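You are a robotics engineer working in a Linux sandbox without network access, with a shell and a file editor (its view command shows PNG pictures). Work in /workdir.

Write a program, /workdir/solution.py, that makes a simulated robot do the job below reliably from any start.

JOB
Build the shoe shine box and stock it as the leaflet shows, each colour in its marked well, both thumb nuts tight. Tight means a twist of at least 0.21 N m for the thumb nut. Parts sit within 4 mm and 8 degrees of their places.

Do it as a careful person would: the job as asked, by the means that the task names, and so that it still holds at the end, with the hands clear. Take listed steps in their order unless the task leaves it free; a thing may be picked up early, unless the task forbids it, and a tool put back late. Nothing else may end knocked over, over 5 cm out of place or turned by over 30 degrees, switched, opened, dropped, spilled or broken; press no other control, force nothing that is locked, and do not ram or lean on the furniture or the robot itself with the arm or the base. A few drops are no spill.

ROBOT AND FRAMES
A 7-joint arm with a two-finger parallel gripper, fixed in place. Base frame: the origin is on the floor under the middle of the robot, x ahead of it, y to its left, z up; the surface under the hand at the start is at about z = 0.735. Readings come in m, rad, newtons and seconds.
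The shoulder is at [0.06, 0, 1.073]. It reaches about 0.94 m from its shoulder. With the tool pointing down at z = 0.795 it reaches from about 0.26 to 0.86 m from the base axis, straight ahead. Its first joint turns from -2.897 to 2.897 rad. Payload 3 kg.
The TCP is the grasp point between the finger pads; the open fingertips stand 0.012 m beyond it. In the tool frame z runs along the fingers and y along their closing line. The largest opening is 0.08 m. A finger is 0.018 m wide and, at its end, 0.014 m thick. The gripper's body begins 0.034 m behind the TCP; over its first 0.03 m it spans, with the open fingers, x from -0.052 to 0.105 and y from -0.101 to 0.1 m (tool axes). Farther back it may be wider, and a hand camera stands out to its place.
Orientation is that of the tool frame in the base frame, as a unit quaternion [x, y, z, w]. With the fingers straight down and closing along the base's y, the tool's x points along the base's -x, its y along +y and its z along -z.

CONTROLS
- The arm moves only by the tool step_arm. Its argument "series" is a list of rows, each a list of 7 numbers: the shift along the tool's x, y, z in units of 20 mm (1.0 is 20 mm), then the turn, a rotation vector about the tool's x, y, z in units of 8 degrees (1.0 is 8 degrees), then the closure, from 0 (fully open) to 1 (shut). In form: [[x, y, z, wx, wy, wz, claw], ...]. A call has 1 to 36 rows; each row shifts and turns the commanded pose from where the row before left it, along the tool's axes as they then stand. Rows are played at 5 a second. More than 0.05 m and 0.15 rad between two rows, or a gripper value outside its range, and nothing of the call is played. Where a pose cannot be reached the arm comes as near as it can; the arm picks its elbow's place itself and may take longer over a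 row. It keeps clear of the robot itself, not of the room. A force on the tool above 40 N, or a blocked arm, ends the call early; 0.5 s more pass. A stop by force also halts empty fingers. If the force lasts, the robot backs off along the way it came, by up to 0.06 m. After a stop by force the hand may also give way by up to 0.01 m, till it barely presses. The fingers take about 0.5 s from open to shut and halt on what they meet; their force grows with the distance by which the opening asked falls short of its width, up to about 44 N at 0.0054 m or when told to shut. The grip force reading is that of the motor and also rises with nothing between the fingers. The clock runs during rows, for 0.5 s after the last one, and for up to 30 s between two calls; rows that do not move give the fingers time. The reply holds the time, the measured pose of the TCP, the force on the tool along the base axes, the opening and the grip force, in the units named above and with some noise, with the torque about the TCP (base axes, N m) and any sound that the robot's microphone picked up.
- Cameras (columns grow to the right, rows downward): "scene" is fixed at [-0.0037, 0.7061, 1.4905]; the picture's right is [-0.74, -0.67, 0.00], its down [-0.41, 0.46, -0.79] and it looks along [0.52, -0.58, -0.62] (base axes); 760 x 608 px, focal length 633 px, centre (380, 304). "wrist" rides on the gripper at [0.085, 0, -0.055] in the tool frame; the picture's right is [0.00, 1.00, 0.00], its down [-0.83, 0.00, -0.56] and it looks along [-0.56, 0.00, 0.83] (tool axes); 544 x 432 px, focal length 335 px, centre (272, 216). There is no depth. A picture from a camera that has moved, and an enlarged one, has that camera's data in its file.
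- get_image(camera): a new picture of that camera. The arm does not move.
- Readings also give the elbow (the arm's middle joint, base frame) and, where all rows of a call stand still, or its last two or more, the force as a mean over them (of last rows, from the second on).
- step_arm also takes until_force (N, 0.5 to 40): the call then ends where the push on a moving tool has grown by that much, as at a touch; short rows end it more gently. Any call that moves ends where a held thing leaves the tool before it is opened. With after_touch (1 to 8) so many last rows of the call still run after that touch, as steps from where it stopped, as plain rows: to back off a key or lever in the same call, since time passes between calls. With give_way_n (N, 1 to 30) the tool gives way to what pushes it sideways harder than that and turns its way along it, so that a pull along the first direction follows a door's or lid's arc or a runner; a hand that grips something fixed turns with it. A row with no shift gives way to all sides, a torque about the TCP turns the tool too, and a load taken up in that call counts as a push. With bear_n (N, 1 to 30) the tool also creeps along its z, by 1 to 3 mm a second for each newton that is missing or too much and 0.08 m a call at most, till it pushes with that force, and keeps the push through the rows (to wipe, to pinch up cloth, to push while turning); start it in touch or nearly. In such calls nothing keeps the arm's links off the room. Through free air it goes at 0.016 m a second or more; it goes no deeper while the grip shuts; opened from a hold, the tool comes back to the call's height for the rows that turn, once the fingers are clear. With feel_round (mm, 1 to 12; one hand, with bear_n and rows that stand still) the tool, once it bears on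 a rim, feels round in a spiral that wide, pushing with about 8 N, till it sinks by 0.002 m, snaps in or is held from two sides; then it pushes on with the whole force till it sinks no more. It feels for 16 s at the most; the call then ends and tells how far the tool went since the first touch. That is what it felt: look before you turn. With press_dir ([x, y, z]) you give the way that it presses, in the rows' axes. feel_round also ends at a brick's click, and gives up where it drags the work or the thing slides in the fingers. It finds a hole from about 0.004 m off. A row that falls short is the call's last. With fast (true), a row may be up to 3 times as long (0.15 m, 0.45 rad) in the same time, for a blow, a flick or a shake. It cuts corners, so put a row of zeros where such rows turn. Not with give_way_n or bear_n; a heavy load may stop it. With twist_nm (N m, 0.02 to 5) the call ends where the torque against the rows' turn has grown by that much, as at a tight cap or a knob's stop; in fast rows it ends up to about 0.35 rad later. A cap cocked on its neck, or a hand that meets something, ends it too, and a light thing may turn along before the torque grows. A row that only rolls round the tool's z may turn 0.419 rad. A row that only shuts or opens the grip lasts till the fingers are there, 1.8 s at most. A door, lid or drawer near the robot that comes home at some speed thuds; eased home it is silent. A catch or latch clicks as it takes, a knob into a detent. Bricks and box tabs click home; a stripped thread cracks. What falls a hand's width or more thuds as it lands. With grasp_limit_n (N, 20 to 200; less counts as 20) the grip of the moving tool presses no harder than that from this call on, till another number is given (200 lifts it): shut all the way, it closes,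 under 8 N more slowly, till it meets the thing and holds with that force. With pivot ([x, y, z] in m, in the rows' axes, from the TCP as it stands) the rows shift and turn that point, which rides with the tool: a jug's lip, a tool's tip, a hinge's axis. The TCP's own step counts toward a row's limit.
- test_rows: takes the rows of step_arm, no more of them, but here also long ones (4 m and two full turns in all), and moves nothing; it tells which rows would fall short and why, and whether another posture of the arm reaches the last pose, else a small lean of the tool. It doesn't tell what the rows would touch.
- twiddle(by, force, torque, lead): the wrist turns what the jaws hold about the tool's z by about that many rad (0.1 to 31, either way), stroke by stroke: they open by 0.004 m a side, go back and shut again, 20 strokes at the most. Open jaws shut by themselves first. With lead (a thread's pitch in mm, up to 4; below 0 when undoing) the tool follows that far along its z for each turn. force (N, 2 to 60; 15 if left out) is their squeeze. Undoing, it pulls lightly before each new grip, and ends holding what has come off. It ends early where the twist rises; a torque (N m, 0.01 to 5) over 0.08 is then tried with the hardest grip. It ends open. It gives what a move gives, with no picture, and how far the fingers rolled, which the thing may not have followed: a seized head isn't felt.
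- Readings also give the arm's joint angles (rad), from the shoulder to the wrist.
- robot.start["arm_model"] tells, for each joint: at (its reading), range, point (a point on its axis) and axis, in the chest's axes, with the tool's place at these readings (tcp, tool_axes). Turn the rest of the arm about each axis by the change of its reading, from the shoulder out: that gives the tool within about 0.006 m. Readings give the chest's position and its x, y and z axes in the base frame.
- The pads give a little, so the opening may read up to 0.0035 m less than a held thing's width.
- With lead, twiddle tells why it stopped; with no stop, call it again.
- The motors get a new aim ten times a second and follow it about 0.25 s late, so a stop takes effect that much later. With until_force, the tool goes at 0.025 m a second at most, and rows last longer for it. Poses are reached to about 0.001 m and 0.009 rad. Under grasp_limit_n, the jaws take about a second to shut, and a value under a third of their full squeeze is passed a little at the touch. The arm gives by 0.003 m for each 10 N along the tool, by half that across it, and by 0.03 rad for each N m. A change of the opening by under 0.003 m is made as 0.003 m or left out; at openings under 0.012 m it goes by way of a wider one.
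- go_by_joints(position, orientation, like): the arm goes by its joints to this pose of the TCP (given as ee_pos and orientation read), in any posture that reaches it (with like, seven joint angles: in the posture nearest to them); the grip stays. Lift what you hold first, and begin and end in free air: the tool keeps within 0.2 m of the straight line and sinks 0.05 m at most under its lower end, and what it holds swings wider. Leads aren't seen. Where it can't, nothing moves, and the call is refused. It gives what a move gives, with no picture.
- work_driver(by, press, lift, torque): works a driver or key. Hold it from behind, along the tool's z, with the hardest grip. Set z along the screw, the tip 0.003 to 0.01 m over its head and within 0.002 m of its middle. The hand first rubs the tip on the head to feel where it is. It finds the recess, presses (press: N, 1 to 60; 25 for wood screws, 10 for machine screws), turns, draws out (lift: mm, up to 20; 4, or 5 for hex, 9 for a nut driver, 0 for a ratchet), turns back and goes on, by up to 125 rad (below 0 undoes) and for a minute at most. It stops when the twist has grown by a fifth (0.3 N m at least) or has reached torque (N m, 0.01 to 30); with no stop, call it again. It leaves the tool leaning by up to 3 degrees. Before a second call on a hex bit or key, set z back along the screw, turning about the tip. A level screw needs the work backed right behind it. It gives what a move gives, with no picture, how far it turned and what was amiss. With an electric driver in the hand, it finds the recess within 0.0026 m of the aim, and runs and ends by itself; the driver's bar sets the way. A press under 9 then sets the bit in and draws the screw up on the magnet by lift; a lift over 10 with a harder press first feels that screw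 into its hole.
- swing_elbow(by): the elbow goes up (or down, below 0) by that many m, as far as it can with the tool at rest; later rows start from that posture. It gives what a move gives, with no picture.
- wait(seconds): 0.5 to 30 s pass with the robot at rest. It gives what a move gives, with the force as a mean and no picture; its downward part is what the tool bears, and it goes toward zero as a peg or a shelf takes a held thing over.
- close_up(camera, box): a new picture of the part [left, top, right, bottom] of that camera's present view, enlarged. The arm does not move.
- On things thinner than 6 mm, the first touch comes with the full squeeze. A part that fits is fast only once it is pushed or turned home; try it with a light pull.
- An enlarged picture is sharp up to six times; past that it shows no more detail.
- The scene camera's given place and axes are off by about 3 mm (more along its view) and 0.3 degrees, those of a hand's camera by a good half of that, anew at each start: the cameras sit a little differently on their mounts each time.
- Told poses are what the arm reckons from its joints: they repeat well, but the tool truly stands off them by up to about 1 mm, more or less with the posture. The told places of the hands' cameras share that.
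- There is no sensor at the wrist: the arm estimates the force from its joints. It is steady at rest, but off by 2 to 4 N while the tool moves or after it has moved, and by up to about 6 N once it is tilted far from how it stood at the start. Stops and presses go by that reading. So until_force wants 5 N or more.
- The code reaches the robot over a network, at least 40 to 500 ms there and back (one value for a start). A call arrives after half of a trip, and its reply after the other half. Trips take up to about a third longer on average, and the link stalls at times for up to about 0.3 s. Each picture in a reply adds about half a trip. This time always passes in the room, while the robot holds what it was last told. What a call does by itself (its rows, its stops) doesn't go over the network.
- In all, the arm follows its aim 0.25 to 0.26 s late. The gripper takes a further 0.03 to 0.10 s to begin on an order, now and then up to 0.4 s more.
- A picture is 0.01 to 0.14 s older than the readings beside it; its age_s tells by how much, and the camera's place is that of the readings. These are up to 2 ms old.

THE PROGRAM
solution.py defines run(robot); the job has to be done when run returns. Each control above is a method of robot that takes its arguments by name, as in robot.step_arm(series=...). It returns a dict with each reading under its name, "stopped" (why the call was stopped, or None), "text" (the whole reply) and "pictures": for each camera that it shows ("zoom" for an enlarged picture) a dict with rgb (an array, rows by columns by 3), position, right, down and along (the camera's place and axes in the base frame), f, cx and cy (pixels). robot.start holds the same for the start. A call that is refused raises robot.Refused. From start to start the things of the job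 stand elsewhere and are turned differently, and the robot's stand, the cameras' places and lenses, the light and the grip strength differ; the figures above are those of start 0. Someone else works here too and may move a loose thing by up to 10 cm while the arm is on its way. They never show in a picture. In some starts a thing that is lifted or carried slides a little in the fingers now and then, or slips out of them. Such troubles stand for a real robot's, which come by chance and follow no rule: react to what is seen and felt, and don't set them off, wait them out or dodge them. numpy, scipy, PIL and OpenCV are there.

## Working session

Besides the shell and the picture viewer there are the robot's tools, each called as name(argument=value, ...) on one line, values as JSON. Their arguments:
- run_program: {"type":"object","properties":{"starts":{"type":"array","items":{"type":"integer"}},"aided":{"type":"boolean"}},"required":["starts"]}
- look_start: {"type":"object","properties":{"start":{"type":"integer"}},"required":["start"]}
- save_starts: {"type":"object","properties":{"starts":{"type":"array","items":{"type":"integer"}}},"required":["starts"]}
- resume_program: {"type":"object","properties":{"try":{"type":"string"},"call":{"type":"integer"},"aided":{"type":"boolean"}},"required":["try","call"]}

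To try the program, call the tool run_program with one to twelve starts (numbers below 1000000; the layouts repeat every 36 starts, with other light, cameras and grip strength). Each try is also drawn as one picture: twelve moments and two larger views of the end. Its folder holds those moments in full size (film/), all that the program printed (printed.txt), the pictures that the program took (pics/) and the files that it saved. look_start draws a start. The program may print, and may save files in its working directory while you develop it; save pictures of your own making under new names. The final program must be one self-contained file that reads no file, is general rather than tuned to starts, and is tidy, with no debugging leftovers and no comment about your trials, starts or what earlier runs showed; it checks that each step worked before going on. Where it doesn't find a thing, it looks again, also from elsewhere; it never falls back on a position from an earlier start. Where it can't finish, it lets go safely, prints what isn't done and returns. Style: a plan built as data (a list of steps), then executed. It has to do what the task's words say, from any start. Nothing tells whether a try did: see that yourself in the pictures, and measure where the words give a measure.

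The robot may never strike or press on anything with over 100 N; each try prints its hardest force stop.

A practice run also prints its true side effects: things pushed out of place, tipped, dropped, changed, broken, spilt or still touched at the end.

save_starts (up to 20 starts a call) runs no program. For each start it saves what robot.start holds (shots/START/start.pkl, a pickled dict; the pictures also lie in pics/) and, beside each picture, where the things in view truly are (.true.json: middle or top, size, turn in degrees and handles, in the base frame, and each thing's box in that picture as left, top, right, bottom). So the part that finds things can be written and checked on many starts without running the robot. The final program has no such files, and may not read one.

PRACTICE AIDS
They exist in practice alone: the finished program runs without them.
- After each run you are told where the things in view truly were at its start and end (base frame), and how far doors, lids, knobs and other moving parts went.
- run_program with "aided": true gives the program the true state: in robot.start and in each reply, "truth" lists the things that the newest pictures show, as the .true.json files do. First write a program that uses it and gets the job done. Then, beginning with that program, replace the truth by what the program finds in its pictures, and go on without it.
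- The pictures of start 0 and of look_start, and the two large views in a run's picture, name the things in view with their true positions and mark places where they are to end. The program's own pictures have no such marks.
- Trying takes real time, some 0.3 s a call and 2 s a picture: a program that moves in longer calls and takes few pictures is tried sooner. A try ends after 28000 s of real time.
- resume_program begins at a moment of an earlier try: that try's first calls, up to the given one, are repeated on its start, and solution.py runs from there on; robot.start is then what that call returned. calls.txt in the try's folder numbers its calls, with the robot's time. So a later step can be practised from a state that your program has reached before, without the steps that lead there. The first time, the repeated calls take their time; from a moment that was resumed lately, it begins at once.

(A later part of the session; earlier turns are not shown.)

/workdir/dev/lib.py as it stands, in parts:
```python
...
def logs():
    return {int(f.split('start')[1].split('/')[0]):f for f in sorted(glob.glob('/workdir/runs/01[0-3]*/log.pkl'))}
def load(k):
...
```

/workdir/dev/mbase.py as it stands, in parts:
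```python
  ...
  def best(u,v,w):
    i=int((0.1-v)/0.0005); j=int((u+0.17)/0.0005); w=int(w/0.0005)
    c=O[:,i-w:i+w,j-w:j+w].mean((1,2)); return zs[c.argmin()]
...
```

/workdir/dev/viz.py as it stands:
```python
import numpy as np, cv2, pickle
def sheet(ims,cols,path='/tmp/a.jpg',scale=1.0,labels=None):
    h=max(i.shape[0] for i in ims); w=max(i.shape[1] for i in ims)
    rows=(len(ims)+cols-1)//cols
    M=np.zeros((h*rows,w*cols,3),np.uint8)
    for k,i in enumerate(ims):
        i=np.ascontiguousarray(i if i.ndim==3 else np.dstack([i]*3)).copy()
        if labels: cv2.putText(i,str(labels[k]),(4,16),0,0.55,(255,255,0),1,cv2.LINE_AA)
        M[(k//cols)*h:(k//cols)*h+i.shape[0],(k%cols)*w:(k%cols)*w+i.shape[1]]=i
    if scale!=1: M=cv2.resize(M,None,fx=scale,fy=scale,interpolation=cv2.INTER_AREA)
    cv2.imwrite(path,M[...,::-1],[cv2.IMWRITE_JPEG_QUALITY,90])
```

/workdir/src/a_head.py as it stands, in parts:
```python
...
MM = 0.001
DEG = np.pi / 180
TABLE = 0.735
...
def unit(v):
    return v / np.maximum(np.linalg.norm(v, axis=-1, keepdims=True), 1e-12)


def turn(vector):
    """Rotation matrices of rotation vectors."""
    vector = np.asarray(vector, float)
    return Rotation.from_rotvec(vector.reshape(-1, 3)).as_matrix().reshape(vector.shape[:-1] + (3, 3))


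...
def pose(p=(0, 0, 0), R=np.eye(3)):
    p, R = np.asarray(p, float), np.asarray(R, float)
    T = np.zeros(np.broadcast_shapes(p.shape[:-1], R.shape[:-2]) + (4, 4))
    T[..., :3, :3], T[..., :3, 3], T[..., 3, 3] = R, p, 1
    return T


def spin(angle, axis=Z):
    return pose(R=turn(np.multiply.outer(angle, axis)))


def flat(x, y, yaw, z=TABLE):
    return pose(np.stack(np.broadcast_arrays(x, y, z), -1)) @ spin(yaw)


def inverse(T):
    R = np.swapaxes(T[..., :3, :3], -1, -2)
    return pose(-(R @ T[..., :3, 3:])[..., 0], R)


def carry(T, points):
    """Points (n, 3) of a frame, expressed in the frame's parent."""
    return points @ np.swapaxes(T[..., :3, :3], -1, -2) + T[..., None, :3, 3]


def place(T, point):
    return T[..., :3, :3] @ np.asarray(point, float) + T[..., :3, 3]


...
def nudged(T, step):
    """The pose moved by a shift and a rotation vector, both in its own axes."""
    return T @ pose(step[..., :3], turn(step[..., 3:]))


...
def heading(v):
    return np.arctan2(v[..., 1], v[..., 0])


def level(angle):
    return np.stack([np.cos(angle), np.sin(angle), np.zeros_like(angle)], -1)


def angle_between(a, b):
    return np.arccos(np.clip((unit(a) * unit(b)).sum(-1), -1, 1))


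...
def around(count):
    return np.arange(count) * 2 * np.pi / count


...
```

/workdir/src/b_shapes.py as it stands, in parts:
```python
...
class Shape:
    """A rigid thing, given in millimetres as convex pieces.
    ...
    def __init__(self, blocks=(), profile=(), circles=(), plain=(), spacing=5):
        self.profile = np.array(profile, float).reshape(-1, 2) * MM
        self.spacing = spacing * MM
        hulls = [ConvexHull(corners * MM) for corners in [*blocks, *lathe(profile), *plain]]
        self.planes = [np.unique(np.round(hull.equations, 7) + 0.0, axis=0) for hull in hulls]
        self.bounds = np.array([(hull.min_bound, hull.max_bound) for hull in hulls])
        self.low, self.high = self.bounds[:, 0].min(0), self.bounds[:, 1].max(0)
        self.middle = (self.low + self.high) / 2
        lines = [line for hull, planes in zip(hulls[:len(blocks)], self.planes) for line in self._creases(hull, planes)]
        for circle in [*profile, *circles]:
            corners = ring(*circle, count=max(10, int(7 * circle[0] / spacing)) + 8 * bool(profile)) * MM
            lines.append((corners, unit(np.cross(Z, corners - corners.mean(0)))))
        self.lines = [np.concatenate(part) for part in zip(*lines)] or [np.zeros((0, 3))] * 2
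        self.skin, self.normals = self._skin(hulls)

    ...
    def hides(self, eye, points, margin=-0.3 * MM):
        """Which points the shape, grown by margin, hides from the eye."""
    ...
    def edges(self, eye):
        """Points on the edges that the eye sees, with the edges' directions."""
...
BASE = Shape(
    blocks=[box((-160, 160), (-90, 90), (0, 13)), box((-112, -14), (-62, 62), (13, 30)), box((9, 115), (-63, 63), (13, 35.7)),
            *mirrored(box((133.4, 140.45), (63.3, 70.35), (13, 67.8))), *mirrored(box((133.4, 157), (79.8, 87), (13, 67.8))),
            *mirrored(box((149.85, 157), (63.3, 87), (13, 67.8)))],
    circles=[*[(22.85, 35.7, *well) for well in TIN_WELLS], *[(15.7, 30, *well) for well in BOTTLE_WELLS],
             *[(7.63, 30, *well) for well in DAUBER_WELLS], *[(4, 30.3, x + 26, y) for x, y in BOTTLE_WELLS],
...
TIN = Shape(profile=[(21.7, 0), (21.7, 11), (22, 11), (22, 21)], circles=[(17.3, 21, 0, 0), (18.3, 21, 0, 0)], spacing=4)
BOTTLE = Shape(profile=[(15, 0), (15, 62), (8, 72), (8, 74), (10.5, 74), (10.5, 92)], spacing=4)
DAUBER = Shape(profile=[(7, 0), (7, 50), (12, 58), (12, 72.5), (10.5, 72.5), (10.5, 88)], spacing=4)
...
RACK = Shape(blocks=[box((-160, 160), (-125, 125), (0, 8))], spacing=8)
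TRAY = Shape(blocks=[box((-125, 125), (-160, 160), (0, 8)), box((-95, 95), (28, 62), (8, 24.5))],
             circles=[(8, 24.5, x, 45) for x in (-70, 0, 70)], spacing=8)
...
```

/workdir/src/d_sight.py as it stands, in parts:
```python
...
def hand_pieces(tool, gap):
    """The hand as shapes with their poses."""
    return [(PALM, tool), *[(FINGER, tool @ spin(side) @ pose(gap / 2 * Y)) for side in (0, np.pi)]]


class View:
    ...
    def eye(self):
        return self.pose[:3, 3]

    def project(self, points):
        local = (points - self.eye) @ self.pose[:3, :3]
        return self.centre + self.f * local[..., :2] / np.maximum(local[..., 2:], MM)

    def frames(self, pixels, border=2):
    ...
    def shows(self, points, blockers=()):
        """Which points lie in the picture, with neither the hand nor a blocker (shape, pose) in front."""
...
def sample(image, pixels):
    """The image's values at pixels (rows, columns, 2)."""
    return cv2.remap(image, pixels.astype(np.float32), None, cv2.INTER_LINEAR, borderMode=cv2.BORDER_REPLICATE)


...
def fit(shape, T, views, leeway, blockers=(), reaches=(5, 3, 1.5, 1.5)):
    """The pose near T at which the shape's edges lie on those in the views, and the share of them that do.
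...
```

View /tmp/a.jpg

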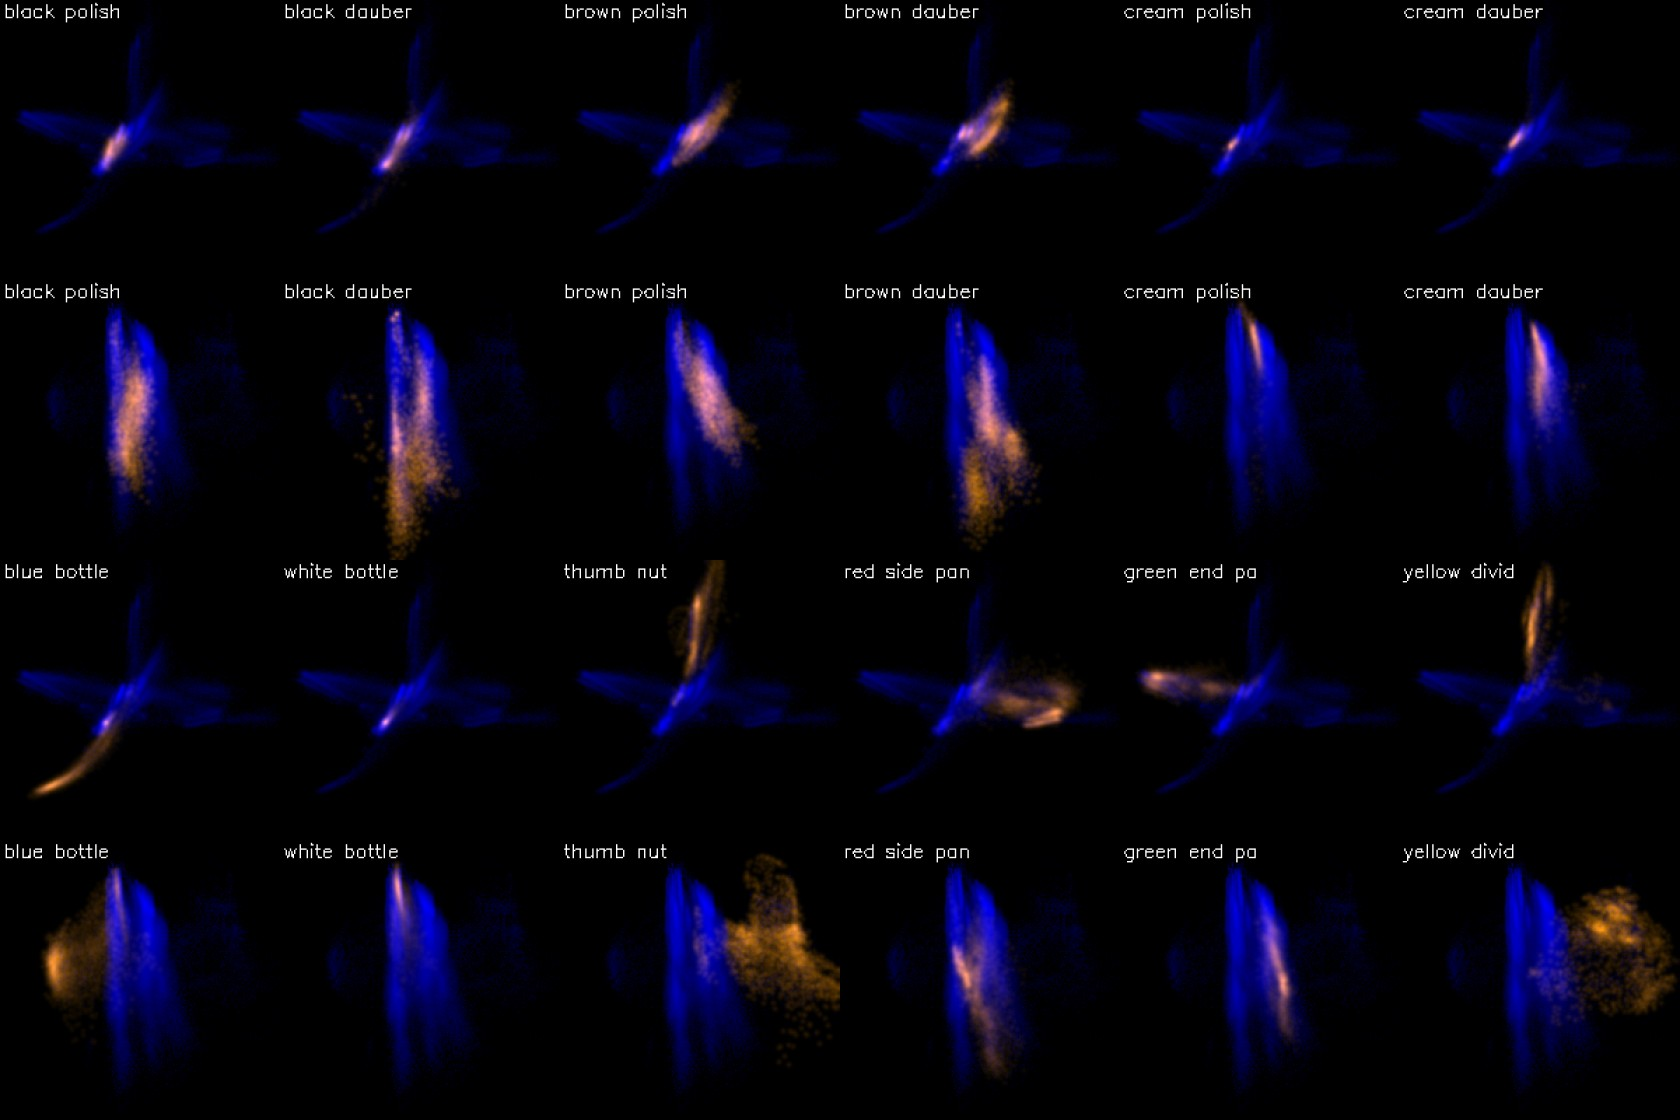

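```bash
cd /workdir; cat > /tmp/s.py <<'E'
import sys; sys.path.insert(0,'/workdir/dev')
from lib import *
SH={'tin':TIN,'bottle':BOTTLE,'dauber':DAUBER,'nut':NUT,'side':SIDE,'divider':DIVIDER,'end panel':END}
LB=pickle.load(open('dev/labels.pkl','rb'))
def tones(rgb):
    r,g,b=np.moveaxis(np.log(cv2.GaussianBlur(rgb.astype(np.float32),(0,0),0.8)+8),2,0)
    t=np.stack([g,r-b,(r-g)-0.6*(g-b)],-1)
    s=t[::3,::3].reshape(-1,3); w=s[(s[:,1]>0.2)&(s[:,1]<0.7)&(np.abs(s[:,2]+0.05)<0.08)]
    return t-np.median(w[w[:,0]>np.percentile(w[:,0],60)],0)
D={}
rng=np.random.default_rng(0)
for k,(B,m,res) in LB.items():
    V,_=load(k); things=[([s for q,s in SH.items() if q in n][0],T) for n,T in res if 'foot' not in n]
    for v in V:
        if v.tag not in('stock','rack'): continue
        v.pose=v.pose@m; t=tones(v.rgb)
        for n,T in res:
            S=[s for q,s in SH.items() if q in n]
            if not S: continue
            S=S[0]; p=carry(T,S.skin); nr=S.normals@T[:3,:3].T
            f=(nr*unit(v.eye-p)).sum(1); ok=(f>0.6)&v.shows(p,[x for x in things if x[1] is not T])
            if S is TIN: ok&=S.skin[:,2]>0.012
            p=p+.001*nr; ok&=~S.hides(place(inverse(T),v.eye),carry(inverse(T),p))
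            if ok.sum()>5: D.setdefault(n,[]).append(sample(t,v.project(p[ok]-0.003*nr[ok])[None])[0])
        p=carry(B,np.stack([rng.uniform(.17,.52,1500),rng.uniform(-.17,.14,1500),np.full(1500,.006)],1)); ok=v.shows(p,things)
        for S,T in things: ok&=~S.hides(place(inverse(T),v.eye),carry(inverse(T),p),0.003)
        if ok.sum()>5: D.setdefault('wood',[]).append(sample(t,v.project(p[ok])[None])[0])
        p=carry(B,np.stack([rng.uniform(-.155,.155,500),rng.uniform(-.08,.08,500),np.full(500,.02)],1)); ok=v.shows(p,things)
        if ok.sum()>5: D.setdefault('base',[]).append(sample(t,v.project(p[ok])[None])[0])
D={n:np.concatenate(d) for n,d in D.items()}
def gmm(x,K,it=40):
    mu=x[np.argsort(x[:,0]+.3*x[:,1])[((np.arange(K)+.5)/K*len(x)).astype(int)]]; sd=np.tile(x.std(0),(K,1)); w=np.ones(K)/K
    for _ in range(it):
        p=w*np.exp(-.5*(((x[:,None]-mu)/sd)**2).sum(2))/sd.prod(1); p/=p.sum(1,keepdims=True)+0.3
        w=p.mean(0); mu=p.T@x/p.sum(0)[:,None]; sd=np.sqrt(np.einsum('nk,nkd->kd',p,(x[:,None]-mu)**2)/p.sum(0)[:,None])+0.002
    return [(round(float(a),2),b.astype(float).round(2).tolist(),c.astype(float).round(3).tolist()) for a,b,c in zip(w,mu,sd)]
for n,d in D.items(): print(n,gmm(d,3 if n in('wood','base') else 2))
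E
python /tmp/s.py
```

```text
green end panel [(0.53, [-0.69, -0.52, -0.68], [0.166, 0.051, 0.062]), (0.46, [-0.52, -0.26, -0.36], [0.159, 0.092, 0.092])]
red side panel [(0.38, [-0.92, 0.53, 0.78], [0.123, 0.055, 0.068]), (0.58, [-0.72, 0.35, 0.56], [0.147, 0.069, 0.138])]
yellow divider [(0.41, [-0.31, 0.75, -0.28], [0.186, 0.082, 0.032]), (0.56, [-0.21, 0.54, -0.19], [0.13, 0.071, 0.037])]
base [(0.09, [-1.35, 0.49, 0.1], [0.255, 0.105, 0.03]), (0.36, [-0.71, 0.18, 0.12], [0.235, 0.108, 0.027]), (0.49, [-0.42, 0.24, 0.11], [0.149, 0.053, 0.019])]
black polish tin [(0.26, [-1.32, -0.2, 0.04], [0.185, 0.096, 0.034]), (0.73, [-0.73, -0.15, 0.01], [0.28, 0.102, 0.031])]
black dauber [(0.5, [-1.43, -0.31, 0.05], [0.432, 0.064, 0.028]), (0.48, [-0.95, -0.01, 0.04], [0.426, 0.075, 0.032])]
brown polish tin [(0.41, [-0.89, 0.3, 0.19], [0.188, 0.138, 0.044]), (0.58, [-0.44, 0.06, 0.12], [0.211, 0.123, 0.038])]
brown dauber [(0.25, [-0.69, 0.07, 0.04], [0.259, 0.061, 0.034]), (0.74, [-1.26, 0.23, 0.2], [0.411, 0.187, 0.047])]
cream polish tin [(0.26, [-0.16, -0.09, 0.0], [0.109, 0.03, 0.014]), (0.72, [0.12, -0.16, -0.0], [0.103, 0.035, 0.012])]
cream dauber [(0.75, [-0.36, -0.06, 0.0], [0.232, 0.053, 0.018]), (0.25, [0.08, -0.14, -0.01], [0.086, 0.025, 0.009])]
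blue bottle [(0.54, [-0.74, -1.24, -0.05], [0.151, 0.095, 0.045]), (0.45, [-0.37, -0.61, 0.07], [0.399, 0.27, 0.042])]
white bottle [(0.3, [-0.08, -0.27, 0.04], [0.174, 0.07, 0.013]), (0.7, [0.22, -0.34, 0.03], [0.104, 0.024, 0.009])]
thumb nut [(0.36, [-0.44, 0.51, -0.13], [0.187, 0.1, 0.046]), (0.55, [-0.45, 0.87, -0.29], [0.273, 0.109, 0.045])]
wood [(0.1, [-0.62, 0.11, 0.05], [0.166, 0.046, 0.018]), (0.59, [-0.33, 0.1, 0.05], [0.101, 0.036, 0.013]), (0.3, [-0.12, 0.02, 0.0], [0.12, 0.042, 0.013])]
```

```bash
cd /workdir; cat > src/e_search.py <<'E'


# ---------------------------------------------------------------------------------------------- searching

# Each paint is a few tones, as mean and spread of (brightness, warmth, redness) against the bare table's.
PAINTS = {
    "wood": [((-0.1, 0.02, 0), (0.14, 0.04, 0.014)), ((-0.35, 0.1, 0.05), (0.14, 0.04, 0.015)),
             ((-0.65, 0.11, 0.05), (0.17, 0.05, 0.02)), ((-0.5, 0.22, 0.11), (0.2, 0.07, 0.022))],
    "black": [((-1.6, -0.25, 0.05), (0.45, 0.13, 0.035)), ((-0.8, -0.17, 0.02), (0.3, 0.09, 0.03))],
    "brown": [((-1.2, 0.25, 0.2), (0.4, 0.19, 0.047)), ((-0.4, 0, 0.13), (0.25, 0.11, 0.035))],
    "cream": [((0.1, -0.15, 0), (0.13, 0.04, 0.013)), ((-0.3, -0.08, 0), (0.22, 0.04, 0.016))],
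    "white": [((0.22, -0.34, 0.03), (0.13, 0.04, 0.013)), ((-0.1, -0.29, 0.04), (0.2, 0.06, 0.015))],
    "blue": [((-0.7, -1.1, -0.03), (0.3, 0.28, 0.06))],
    "yellow": [((-0.4, 0.7, -0.22), (0.3, 0.2, 0.08))],
    "red": [((-0.8, 0.43, 0.66), (0.25, 0.13, 0.16))],
    "green": [((-0.65, -0.43, -0.57), (0.25, 0.15, 0.17))],
}


def paint_maps(view):
    """For each paint, how likely each pixel is to show it."""
    red, green, blue = np.moveaxis(np.log(cv2.GaussianBlur(view.rgb.astype(np.float32), (0, 0), 0.8) + 8), 2, 0)
    tones = np.stack([green, red - blue, red - 1.6 * green + 0.6 * blue], -1)
    some = tones[::3, ::3].reshape(-1, 3)
    wood = some[(np.abs(some[:, 1] - 0.45) < 0.25) & (np.abs(some[:, 2] + 0.05) < 0.08)]
    wood = wood if len(wood) > 100 else some
    tones -= np.median(wood[wood[:, 0] >= np.percentile(wood[:, 0], 60)], 0)
    odds = {paint: sum((1 + (((tones - np.float32(mean)) / np.float32(spread)) ** 2).sum(-1) / 8) ** -5 / np.float32(np.prod(spread))
                       for mean, spread in known) for paint, known in PAINTS.items()}
    odds["wood"] *= 2
    total = sum(odds.values()) + 0.3
    return {paint: value / total for paint, value in odds.items()}


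class Survey:
    """Several views of one stretch of table, searched for things."""

    def __init__(self, views):
        self.views = views
        self.paints = [paint_maps(view) for view in views]
        self.clear = [self._clear(view) for view in views]
        self.random = np.random.default_rng(0)
        spots = np.array([view.eye + view.pose[:3, 2] * (TABLE - view.eye[2]) / view.pose[2, 2] for view in views])
        self.xs, self.ys = (np.arange(low - 0.35, high + 0.35, 4 * MM) for low, high in zip(spots.min(0), spots.max(0)[:2]))

    @staticmethod
    def _clear(view):
        """1 for the pixels that no finger hides."""
        clear = np.ones(view.rgb.shape[:2], np.float32)
        for finger, T in hand_pieces(view.tool, view.gap)[1:]:
            pixels = view.project(carry(T, finger.skin + 2 * MM * finger.normals))
            cv2.fillConvexPoly(clear, cv2.convexHull(pixels.astype(np.int32)), 0)
        return cv2.copyMakeBorder(clear[1:-1, 1:-1], 1, 1, 1, 1, cv2.BORDER_CONSTANT, value=0)

    def _plane(self, height):
        return np.stack(np.broadcast_arrays(self.xs, self.ys[:, None], TABLE + height), -1)

    def _slants(self, height):
        """The edges that the views show on a level plane, as strength times (cos, sin) of twice their angle."""
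        total, count = 0, 1.0
        for view, clear in zip(self.views, self.clear):
            pixels = view.project(self._plane(height))
            image = np.log(sample(cv2.GaussianBlur(view.rgb, (0, 0), 1.2), pixels).astype(np.float32) + 30)
            dx, dy = (cv2.Sobel(image, cv2.CV_32F, *way) for way in ((1, 0), (0, 1)))
            slant = np.stack([(dy * dy - dx * dx).sum(2), -2 * (dx * dy).sum(2)], -1)
            seen = cv2.erode(sample(clear, pixels), np.ones((3, 3)))[..., None]
            total, count = total + seen * slant / (np.linalg.norm(slant, axis=2, keepdims=True) + 0.5), count + seen
        return cv2.GaussianBlur(total / count, (0, 0), 0.6)

    def by_outline(self, shape, heights=(0,), count=4):
        """The poses, standing level at one of the heights, at which the shape's level edges match best."""
        points, directions = shape.edges(Z)
        lying = np.abs(directions[:, 2]) < 0.01
        points, directions, half = points[lying], directions[lying], int(np.linalg.norm(shape.high[:2]) / (4 * MM)) + 2
        tiers = np.round(points[:, 2] / (4 * MM)) * 4 * MM
        found = []
        for height in heights:
            fields = {tier: cv2.split(self._slants(height + tier)) for tier in np.unique(tiers) if (tiers == tier).sum() > 40}
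            for yaw in around(120):
                cells = np.round(carry(spin(yaw), points)[:, :2] / (4 * MM)).astype(int) + half
                angles, score = 2 * (heading(directions) + yaw), 0
                for tier, field_pair in fields.items():
                    for slants, wanted in zip(field_pair, (np.cos(angles), np.sin(angles))):
                        kernel = np.zeros((2 * half + 1,) * 2, np.float32)
                        kernel[cells[tiers == tier, 1], cells[tiers == tier, 0]] = wanted[tiers == tier]
                        score = score + cv2.filter2D(slants, -1, kernel, borderType=cv2.BORDER_CONSTANT)
                for _ in range(2):
                    _, best, _, (column, row) = cv2.minMaxLoc(score)
                    found.append((best, flat(self.xs[column], self.ys[row], yaw, TABLE + height)))
                    cv2.circle(score, (column, row), 15, -1e3, -1)
        scores, poses = (np.array(part) for part in zip(*found))
        return poses[leaders(carry(poses, np.array([shape.low, shape.high])), scores, 0.03, count)]

    def _maps(self, paint):
        return [0.65 * paints[paint] + 0.35 * (1 - paints["wood"]) for paints in self.paints]

    def likeness(self, shape, poses, maps):
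        """How well the paint fills the shape's outline, and ends at it, for each pose."""
        some = shape.painted[np.linspace(0, len(shape.painted) - 1, 130).astype(int)]
        points = carry(poses, shape.skin[some]).astype(np.float32)
        normals = (shape.normals[some] @ np.swapaxes(poses[:, :3, :3], 1, 2)).astype(np.float32)
        outward = unit(points - place(poses, shape.middle)[:, None])
        total, count = 0, 0.7
        for view, image, clear in zip(self.views, maps, self.clear):
            facing = (normals * unit(view.eye - points)).sum(2)
            inner, outer = view.project(points - MM * normals), view.project(points + shape.halo * shape.rim(normals, outward))
            inside, outside = np.maximum(facing, 0) * sample(clear, inner), shape.grazes(facing) * sample(clear, outer)
            seen = inside.sum(1) / np.maximum(facing, 0).sum(1)
            total = total + seen * ((inside * sample(image, inner)).sum(1) / (inside.sum(1) + 0.1)
                                    - (outside * sample(image, outer)).sum(1) / (outside.sum(1) + 0.1))
            count = count + seen
        return total / count
E
echo
```

```text
(no output)
```

```bash
cd /workdir; python - <<'E'
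s=open('src/e_search.py').read()
i=s.index('    def _maps(')
s=s[:i]+'''    def likeness(self, shape, poses, paint):
        """How much better the paint fills the shape's outline than a wider one, for each pose."""
        some = np.linspace(0, len(shape.skin) - 1, 110).astype(int)
        size = shape.high - shape.low
        scores, count = np.zeros(len(poses)), 0.7
        for sign, growth in ((1, -2 * MM), (-1, 9 * MM + 0.12 * np.sort(size)[1])):
            scale = 1 + growth / size
            points = carry(poses, shape.middle + (shape.skin[some] - shape.middle) * scale).astype(np.float32)
            normals = ((shape.normals[some] / scale) @ np.swapaxes(poses[:, :3, :3], 1, 2)).astype(np.float32)
            for view, paints, clear in zip(self.views, self.paints, self.clear):
                facing = np.maximum((normals @ view.eye.astype(np.float32)) - np.einsum("nki,nki->nk", normals, points), 0)
                pixels = view.project(points)
                weight = facing * sample(clear, pixels)
                seen = np.clip(2 * weight.sum(1) / facing.sum(1) - 0.7, 0, 1)
                scores += sign * seen * (weight * sample(paints[paint], pixels)).sum(1) / (weight.sum(1) + 1e-9)
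                count = count + seen / 2
        return scores / count

    def _spots(self, shape, paint, count):
        """The points in space at which the views agree on a patch of the paint."""
        width = np.sort(shape.high - shape.low)[1] / (4 * MM)
        heights = np.arange(0.012, max(shape.high[2], 0.04) + 0.005, 0.009)
        layers = []
        for height in heights:
            patches, seen = [], []
            for view, paints, clear in zip(self.views, self.paints, self.clear):
                pixels = view.project(self._plane(height))
                image = sample(paints[paint], pixels)
                patches.append(cv2.GaussianBlur(image, (0, 0), 1) - cv2.GaussianBlur(image, (0, 0), width))
                seen.append(sample(clear, pixels))
            patches, seen = np.sqrt(np.maximum(patches, 0)), np.array(seen)
            layers.append((patches * seen).sum(0) / (seen.sum(0) + 1))
        best, layer = np.max(layers, 0), np.argmax(layers, 0)
        spots = []
        for _ in range(count):
            column, row = cv2.minMaxLoc(best)[3]
            spots.append((self.xs[column], self.ys[row], TABLE + heights[layer[row, column]]))
            cv2.circle(best, (column, row), int(max(width, 6)), 0, -1)
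        return np.array(spots)

    def by_paint(self, shape, paint, attitudes, spots=10, count=4):
        """The poses, near one of the attitudes and low over the table, at which the shape looks most like the paint."""
        centres = np.repeat(self._spots(shape, paint, spots), 250, 0)
        poses = pose(centres, attitudes[self.random.integers(len(attitudes), size=len(centres))])
        poses = poses @ pose(-shape.middle + self.random.uniform(-0.3, 0.3, centres.shape) * (shape.high - shape.low))
        radius = np.linalg.norm(shape.high - shape.middle)
        ends = np.array([shape.middle - radius * Z, shape.middle + radius * Z] if len(shape.profile) else [shape.low, shape.high])
        for stride in np.array([12, 9, 7, 5, 4, 3, 2, 1.5, 1, 0]) * MM:
            lowest = carry(poses, shape.corners)[..., 2].min(1) - TABLE - shape.low[2]
            poses[:, 2, 3] += np.clip(lowest, -2 * MM, 0.04) - lowest
            scores = self.likeness(shape, poses, paint) - np.clip(lowest - 0.014, 0, 0.02)
            kept = leaders(carry(poses, ends), scores, 0.015, count + int(stride / MM))
            if stride == 0:
                return poses[kept], scores[kept]
            steps = self.random.normal(size=(len(kept), 36, 6)) * stride * np.repeat([0.6, 0.7 / radius], 3)
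            steps[:, 0] = 0
            poses = (nudged((poses[kept] @ pose(shape.middle))[:, None], steps) @ pose(-shape.middle)).reshape(-1, 4, 4)


def leaders(marks, scores, apart, count):
    """The indices of the best scores whose marks (points) lie apart."""
    scores, kept = scores.copy(), []
    while len(kept) < count and scores.max() > -np.inf:
        kept.append(scores.argmax())
        scores[np.linalg.norm(marks - marks[kept[-1]], axis=2).max(1) < apart] = -np.inf
    return kept
'''
s=s.replace('''    return {paint: value / total for paint, value in odds.items()}''','''    return {paint: (0.65 * value + 0.35 * (total - odds["wood"])) / total for paint, value in odds.items()}''')
s=s.replace('"""For each paint, how likely each pixel is to show it."""','"""For each paint, how likely each pixel is to show it; anything but wood counts a little."""')
open('src/e_search.py','w').write(s)
s=open('src/b_shapes.py').read()
s=s.replace("        self.middle = (self.low + self.high) / 2\n","        self.middle = (self.low + self.high) / 2\n        self.corners = np.concatenate([hull.points for hull in hulls])\n")
s=s.replace("BOTTLE = Shape(","LID = Shape(profile=[(22, 10), (22, 21)], spacing=4)\nBOTTLE = Shape(")
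open('src/b_shapes.py','w').write(s)
s=open('src/d_sight.py').read()
s=s.replace('''        local = (points - self.eye) @ self.pose[:3, :3]
        return self.centre + self.f * local[..., :2] / np.maximum(local[..., 2:], MM)
''','''        R = self.pose[:3, :3]
        lens = np.vstack([self.f * R[:, :2].T + np.outer(self.centre, R[:, 2]), R[:, 2]]).T
        local = points @ lens.astype(points.dtype) - (self.eye @ lens).astype(points.dtype)
        return local[..., :2] / np.maximum(local[..., 2:], MM)
''')
open('src/d_sight.py','w').write(s)
E
cat > /tmp/s.py <<'E'
import sys; sys.path.insert(0,'/workdir/dev')
from lib import *
LB=pickle.load(open('dev/labels.pkl','rb'))
for k in logs():
    V,_=load(k); B,m,res=LB[k]
    t=time.time(); S=Survey([v for v in V if v.tag=='sweep']); out=[]
    for shape,name in ((BASE,'base'),(TRAY,'tray'),(RACK,'rack')):
        Ts=S.by_outline(shape); fs=[fit(shape,T,S.views,[8,8,0,0,0,3],reaches=(8,5,3)) for T in Ts]
        g=max(fs,key=lambda g:g.quality); D=inverse(B)@g.pose
        out.append(f"{name} {(D[:2,3]*1000).round()} {heading(D[:3,0])/DEG:.1f} {[round(float(g.quality),2) for g in fs]}")
    print(k,round(time.time()-t,1),*out)
E
python /tmp/s.py
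```

```text
1 7.3 base [1. 1.] -0.1 [0.6, 0.43, 0.27, 0.25] tray [332.  -5.] -5.7 [0.47, 0.32, 0.31, 0.37] rack [ 2. 35.] -0.2 [0.35, 0.35, 0.49, 0.49]
13 7.4 base [ 1. -1.] -0.1 [0.65, 0.45, 0.31, 0.25] tray [-487. -134.] -89.0 [0.33, 0.34, 0.37, 0.31] rack [-340.  -63.] -87.4 [0.54, 0.54, 0.44, 0.44]
10 7.7 base [-4. -1.] -0.2 [0.65, 0.5, 0.3, 0.28] tray [318. -55.] -3.0 [0.54, 0.26, 0.25, 0.36] rack [34. 66.] -0.1 [0.47, 0.47, 0.39, 0.39]
11 8.4 base [-0.  0.] 0.0 [0.66, 0.49, 0.28, 0.29] tray [337. -54.] -6.0 [0.32, 0.26, 0.32, 0.56] rack [-35.  35.] -0.1 [0.47, 0.47, 0.36, 0.36]
12 8.0 base [-2.  1.] 0.0 [0.73, 0.53, 0.3, 0.28] tray [-46.  35.] -91.1 [0.27, 0.39, 0.3, 0.25] rack [-47.  35.] -0.7 [0.51, 0.51, 0.38, 0.37]
25 7.5 base [0. 2.] -0.1 [0.65, 0.47, 0.25, 0.26] tray [-175.   35.] 91.0 [0.21, 0.27, 0.26, 0.27] rack [-31.  36.] -0.3 [0.45, 0.45, 0.34, 0.35]
29 7.7 base [ 1. -1.] -0.1 [0.68, 0.48, 0.3, 0.23] tray [333. -13.] 0.3 [0.6, 0.27, 0.25, 0.27] rack [45. 34.] -180.0 [0.45, 0.45, 0.46, 0.46]
33 7.5 base [ 1. -0.] -0.1 [0.68, 0.5, 0.26, 0.27] tray [325.   4.] 1.7 [0.37, 0.31, 0.56, 0.38] rack [-41.  34.] -0.1 [0.44, 0.44, 0.44, 0.44]
7 8.9 base [0. 0.] -0.1 [0.62, 0.47, 0.29, 0.27] tray [314. -64.] -12.9 [0.59, 0.25, 0.3, 0.24] rack [ 1. 36.] -0.0 [0.61, 0.61, 0.38, 0.38]
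```

```bash
cd /workdir; python - <<'E'
s=open('src/e_search.py').read()
s=s.replace('''    def by_outline(self, shape, heights=(0,), count=4):
        """The poses, standing level at one of the heights, at which the shape's level edges match best."""''','''    def by_outline(self, shape, heights=(0,), avoid=(), count=5):
        """The level poses, at one of the heights and clear of the poses to avoid, at which the level edges match best."""''')
s=s.replace('''        found = []
        for height in heights:''','''        found, taken = [], sum(np.linalg.norm(self._plane(0) - T[:3, 3], axis=2) < 0.22 for T in avoid)
        for height in heights:''')
s=s.replace("angles, score = 2 * (heading(directions) + yaw), 0","angles, score = 2 * (heading(directions) + yaw), np.float32(-1e3 * taken)")
open('src/e_search.py','w').write(s)
E
cat > /tmp/s.py <<'E'
import sys; sys.path.insert(0,'/workdir/dev')
from lib import *
LB=pickle.load(open('dev/labels.pkl','rb'))
for k in logs():
    V,_=load(k); B,m,res=LB[k]
    for v in V: v.pose=v.pose@m
    t=time.time(); out=[]
    for shape,name,tag,h in ((TRAY,'tray','stock',(0,)),(RACK,'rack','rack',(0,)),(REST,'rest','rack',(.018,))):
        S=Survey([v for v in V if v.tag==tag])
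        Ts=S.by_outline(shape,h,[B]); fs=[fit(shape,T,S.views,[8,8,0,0,0,3],reaches=(8,5,3)) for T in Ts]
        g=max(fs,key=lambda g:g.quality); D=inverse(B)@g.pose
        out.append(f"{name} {(D[:2,3]*1000).round()} {heading(D[:3,0])/DEG:.1f} {[round(float(g.quality),2) for g in fs]}")
    print(k,round(time.time()-t,1),*out)
E
python /tmp/s.py
cat > dev/tfind.py <<'E'
import sys; sys.path.insert(0,'/workdir/dev')
from lib import *
LB=pickle.load(open('/workdir/dev/labels.pkl','rb'))
def axes(tilts,n=16): return np.concatenate([turn(t*DEG*level(around(n))) for t in tilts])
LONG=axes([0,0,0,60,75,90,90,90],24); FLAT=axes([0,0,15,25])
for k in [int(a) for a in sys.argv[1:]] or logs():
    V,_=load(k); B,m,res=LB[k]
    for v in V: v.pose=v.pose@m
    t=time.time(); S=Survey([v for v in V if v.tag=='stock']); print('==',k)
    for name,shape,look,paint,att in [(f'{c} polish tin',TIN,LID,c,FLAT) for c in('black','brown','cream')]+[(f'{c} dauber',DAUBER,DAUBER,c,LONG) for c in('black','brown','cream')]+[(f'{c} bottle',BOTTLE,BOTTLE,c,LONG) for c in('blue','white')]+[('thumb nut',NUT,NUT,'yellow',FLAT)]:
        Ts,sc=S.by_paint(look,paint,att); o=[]
        for T,s in zip(Ts,sc):
            g=fit(shape,T,S.views,[4,4,4,8,8,0],reaches=(4,3,2))
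            d=[(np.linalg.norm(place(U,shape.middle)-place(g.pose,shape.middle))*1000,angle_between(U[:3,2],g.pose[:3,2])/DEG) for n,U in res if n==name]; d=min(d)
            o.append(f"{s:.2f}/{g.quality:.2f}"+(f"*({d[0]:.1f},{d[1]:.0f})" if d[0]<20 else ''))
        print(f'{name[:11]:11}',*o,end=' | ' if paint!='cream' else '\n')
    print(round(time.time()-t,1))
E
python dev/tfind.py 1 13 25 29
```

```text
1 5.5 tray [331.  -5.] -5.5 [0.5, 0.4, 0.17, 0.19, 0.17] rack [-481.  -11.] 174.5 [0.4, 0.4, 0.41, 0.41, 0.34] rest [-360.   91.] -97.4 [0.27, 0.27, 0.56, 0.56, 0.22]
13 4.8 tray [318. -30.] 1.3 [0.57, 0.43, 0.16, 0.16, 0.19] rack [-341.  -62.] 92.8 [0.49, 0.49, 0.32, 0.32, 0.31] rest [-386.  -64.] 92.8 [0.3, 0.3, 0.63, 0.63, 0.21]
10 5.7 tray [321. -54.] -3.2 [0.67, 0.51, 0.21, 0.32, 0.18] rack [-333.  -21.] -93.9 [0.5, 0.5, 0.33, 0.33, 0.32] rest [-378.  -18.] -93.9 [0.37, 0.37, 0.77, 0.77, 0.24]
11 5.0 tray [336. -54.] -6.0 [0.6, 0.46, 0.16, 0.18, 0.41] rack [-319.  -13.] -95.9 [0.5, 0.5, 0.43, 0.43, 0.4] rest [-364.   -9.] -95.9 [0.38, 0.37, 0.7, 0.7, 0.19]
12 5.1 tray [329. -21.] 0.8 [0.62, 0.49, 0.29, 0.23, 0.24] rack [-330.   -4.] 89.1 [0.46, 0.46, 0.43, 0.43, 0.31] rest [-375.   -3.] -90.8 [0.3, 0.3, 0.73, 0.73, 0.22]
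25 4.7 tray [353. -17.] 2.9 [0.51, 0.42, 0.16, 0.17, 0.16] rack [-320.   -8.] 88.2 [0.45, 0.45, 0.31, 0.31, 0.2] rest [-365.   -7.] 88.3 [0.26, 0.26, 0.59, 0.59, 0.24]
29 4.4 tray [333. -11.] 0.5 [0.58, 0.46, 0.36, 0.29, 0.19] rack [-314.   -2.] 91.2 [0.49, 0.49, 0.29, 0.29, 0.4] rest [-358.   -3.] 91.2 [0.34, 0.34, 0.69, 0.69, 0.2]
33 5.0 tray [324.   5.] 1.9 [0.57, 0.48, 0.19, 0.22, 0.14] rack [-316.  -13.] 90.4 [0.46, 0.46, 0.25, 0.25, 0.21] rest [-362.  -14.] -89.7 [0.39, 0.39, 0.61, 0.61, 0.22]
7 4.3 tray [315. -63.] -12.8 [0.62, 0.47, 0.18, 0.15, 0.13] rack [-327.   80.] -106.7 [0.47, 0.47, 0.39, 0.39, 0.24] rest [-370.   93.] -106.6 [0.31, 0.31, 0.76, 0.76, 0.28]
== 1
black polis 0.46/0.66*(0.1,5) 0.45/0.64*(1.3,15) 0.44/0.56*(4.0,24) 0.44/0.52*(5.7,39) | brown polis 0.49/0.32 0.44/0.27 0.41/0.38 0.41/0.41 | cream polis 0.41/0.31 0.40/0.30 0.39/0.26 0.37/0.48*(5.1,17)
black daube 0.50/0.42*(18.4,27) 0.47/0.30 0.47/0.37*(15.3,23) 0.46/0.37*(9.0,18) | brown daube 0.46/0.45*(9.5,12) 0.42/0.44*(9.1,16) 0.40/0.36*(18.7,22) 0.40/0.52*(4.6,6) | cream daube 0.35/0.33 0.35/0.51*(0.2,0) 0.34/0.30 0.33/0.48*(2.3,11)
blue bottle 0.36/0.33 0.33/0.22*(7.6,11) 0.33/0.32*(11.6,13) 0.31/0.44*(15.4,2) | white bottl 0.37/0.26 0.32/0.48*(5.9,2) 0.32/0.29 0.29/0.34*(7.9,175) | thumb nut   0.69/0.73*(0.2,1) 0.67/0.57 0.65/0.73*(0.1,1) 0.64/0.73*(0.2,1) | 5.9
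== 13
black polis 0.41/0.68*(1.3,4) 0.40/0.50*(10.5,19) 0.36/0.41*(17.1,41) 0.35/0.67*(0.7,5) | brown polis 0.53/0.36 0.52/0.38 0.50/0.38 0.50/0.26 | cream polis 0.41/0.22 0.38/0.23 0.36/0.20 0.36/0.26
black daube 0.41/0.47 0.39/0.43*(7.3,18) 0.39/0.44 0.39/0.44 | brown daube 0.41/0.38 0.40/0.33 0.38/0.36 0.38/0.37 | cream daube 0.41/0.27 0.41/0.29 0.40/0.35 0.38/0.33
blue bottle 0.39/0.62*(0.6,1) 0.38/0.66*(0.3,0) 0.34/0.37*(18.4,15) 0.33/0.66*(0.3,0) | white bottl 0.37/0.69*(0.3,0) 0.33/0.43*(17.8,1) 0.32/0.31 0.30/0.35*(7.7,10) | thumb nut   0.62/0.80*(0.1,2) 0.59/0.79*(0.3,2) 0.59/0.65 0.55/0.65 | 5.0
== 25
black polis 0.44/0.31 0.44/0.28 0.40/0.32 0.36/0.31 | brown polis 0.36/0.34 0.35/0.53*(2.2,9) 0.34/0.25 0.33/0.27 | cream polis 0.53/0.58*(1.2,5) 0.53/0.59*(1.1,2) 0.51/0.53*(2.1,24) 0.50/0.51*(2.7,22)
black daube 0.52/0.54*(4.4,8) 0.47/0.51*(7.5,2) 0.43/0.32 0.42/0.57*(2.0,4) | brown daube 0.50/0.33*(17.8,31) 0.48/0.35*(17.9,32) 0.47/0.40*(15.0,25) 0.45/0.30 | cream daube 0.44/0.31*(13.3,24) 0.33/0.34 0.32/0.31 0.31/0.30
blue bottle 0.37/0.34 0.30/0.29 0.29/0.57*(0.7,3) 0.24/0.34*(8.8,23) | white bottl 0.37/0.24 0.35/0.43*(4.8,24) 0.33/0.39*(7.5,34) 0.31/0.63*(0.5,0) | thumb nut   0.70/0.69 0.65/0.69 0.63/0.71 0.59/0.54*(2.4,31) | 6.2
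== 29
black polis 0.45/0.62*(3.0,26) 0.44/0.73*(0.5,5) 0.42/0.58*(3.6,31) 0.41/0.29 | brown polis 0.58/0.45 0.49/0.43 0.45/0.43 0.44/0.36 | cream polis 0.52/0.69*(0.3,1) 0.52/0.56*(4.0,19) 0.50/0.50*(5.9,30) 0.49/0.55*(5.3,42)
black daube 0.59/0.58*(2.6,3) 0.52/0.55*(6.2,11) 0.51/0.48*(4.1,6) 0.51/0.51*(3.3,4) | brown daube 0.52/0.35 0.50/0.34*(15.3,27) 0.48/0.42 0.42/0.38 | cream daube 0.44/0.56 0.43/0.55 0.40/0.44 0.36/0.56
blue bottle 0.39/0.66*(0.3,1) 0.38/0.37 0.36/0.36*(14.8,18) 0.35/0.43*(10.0,12) | white bottl 0.34/0.23 0.34/0.28 0.29/0.37 0.28/0.30 | thumb nut   0.69/0.79 0.68/0.64*(2.1,19) 0.64/0.79 0.63/0.72*(0.7,7) | 6.8
```

```bash
cd /workdir; cat > /tmp/s.py <<'E'
import sys; sys.path.insert(0,'/workdir/dev')
from lib import *
ims=[]
col=dict(black=(90,90,255),brown=(255,0,0),cream=(255,255,0),white=(255,255,255),blue=(0,200,255),yellow=(255,140,0),red=(255,0,255),green=(0,255,0))
for k,js in ((13,(0,3)),(25,(0,3)),(29,(1,2))):
    V,_=load(k); V=[v for v in V if v.tag=='stock']
    for j in js:
        v=V[j]; P=paint_maps(v); nw=P['wood']; 
        lo=np.min([P[c] for c in col],0)
        ims+=[v.rgb,np.clip(sum(((P[c]-lo)/.65)[...,None]*col[c] for c in col),0,255).astype(np.uint8)]
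sheet(ims,4,scale=.9)
E
python /tmp/s.py
```

```text
(no output)
```

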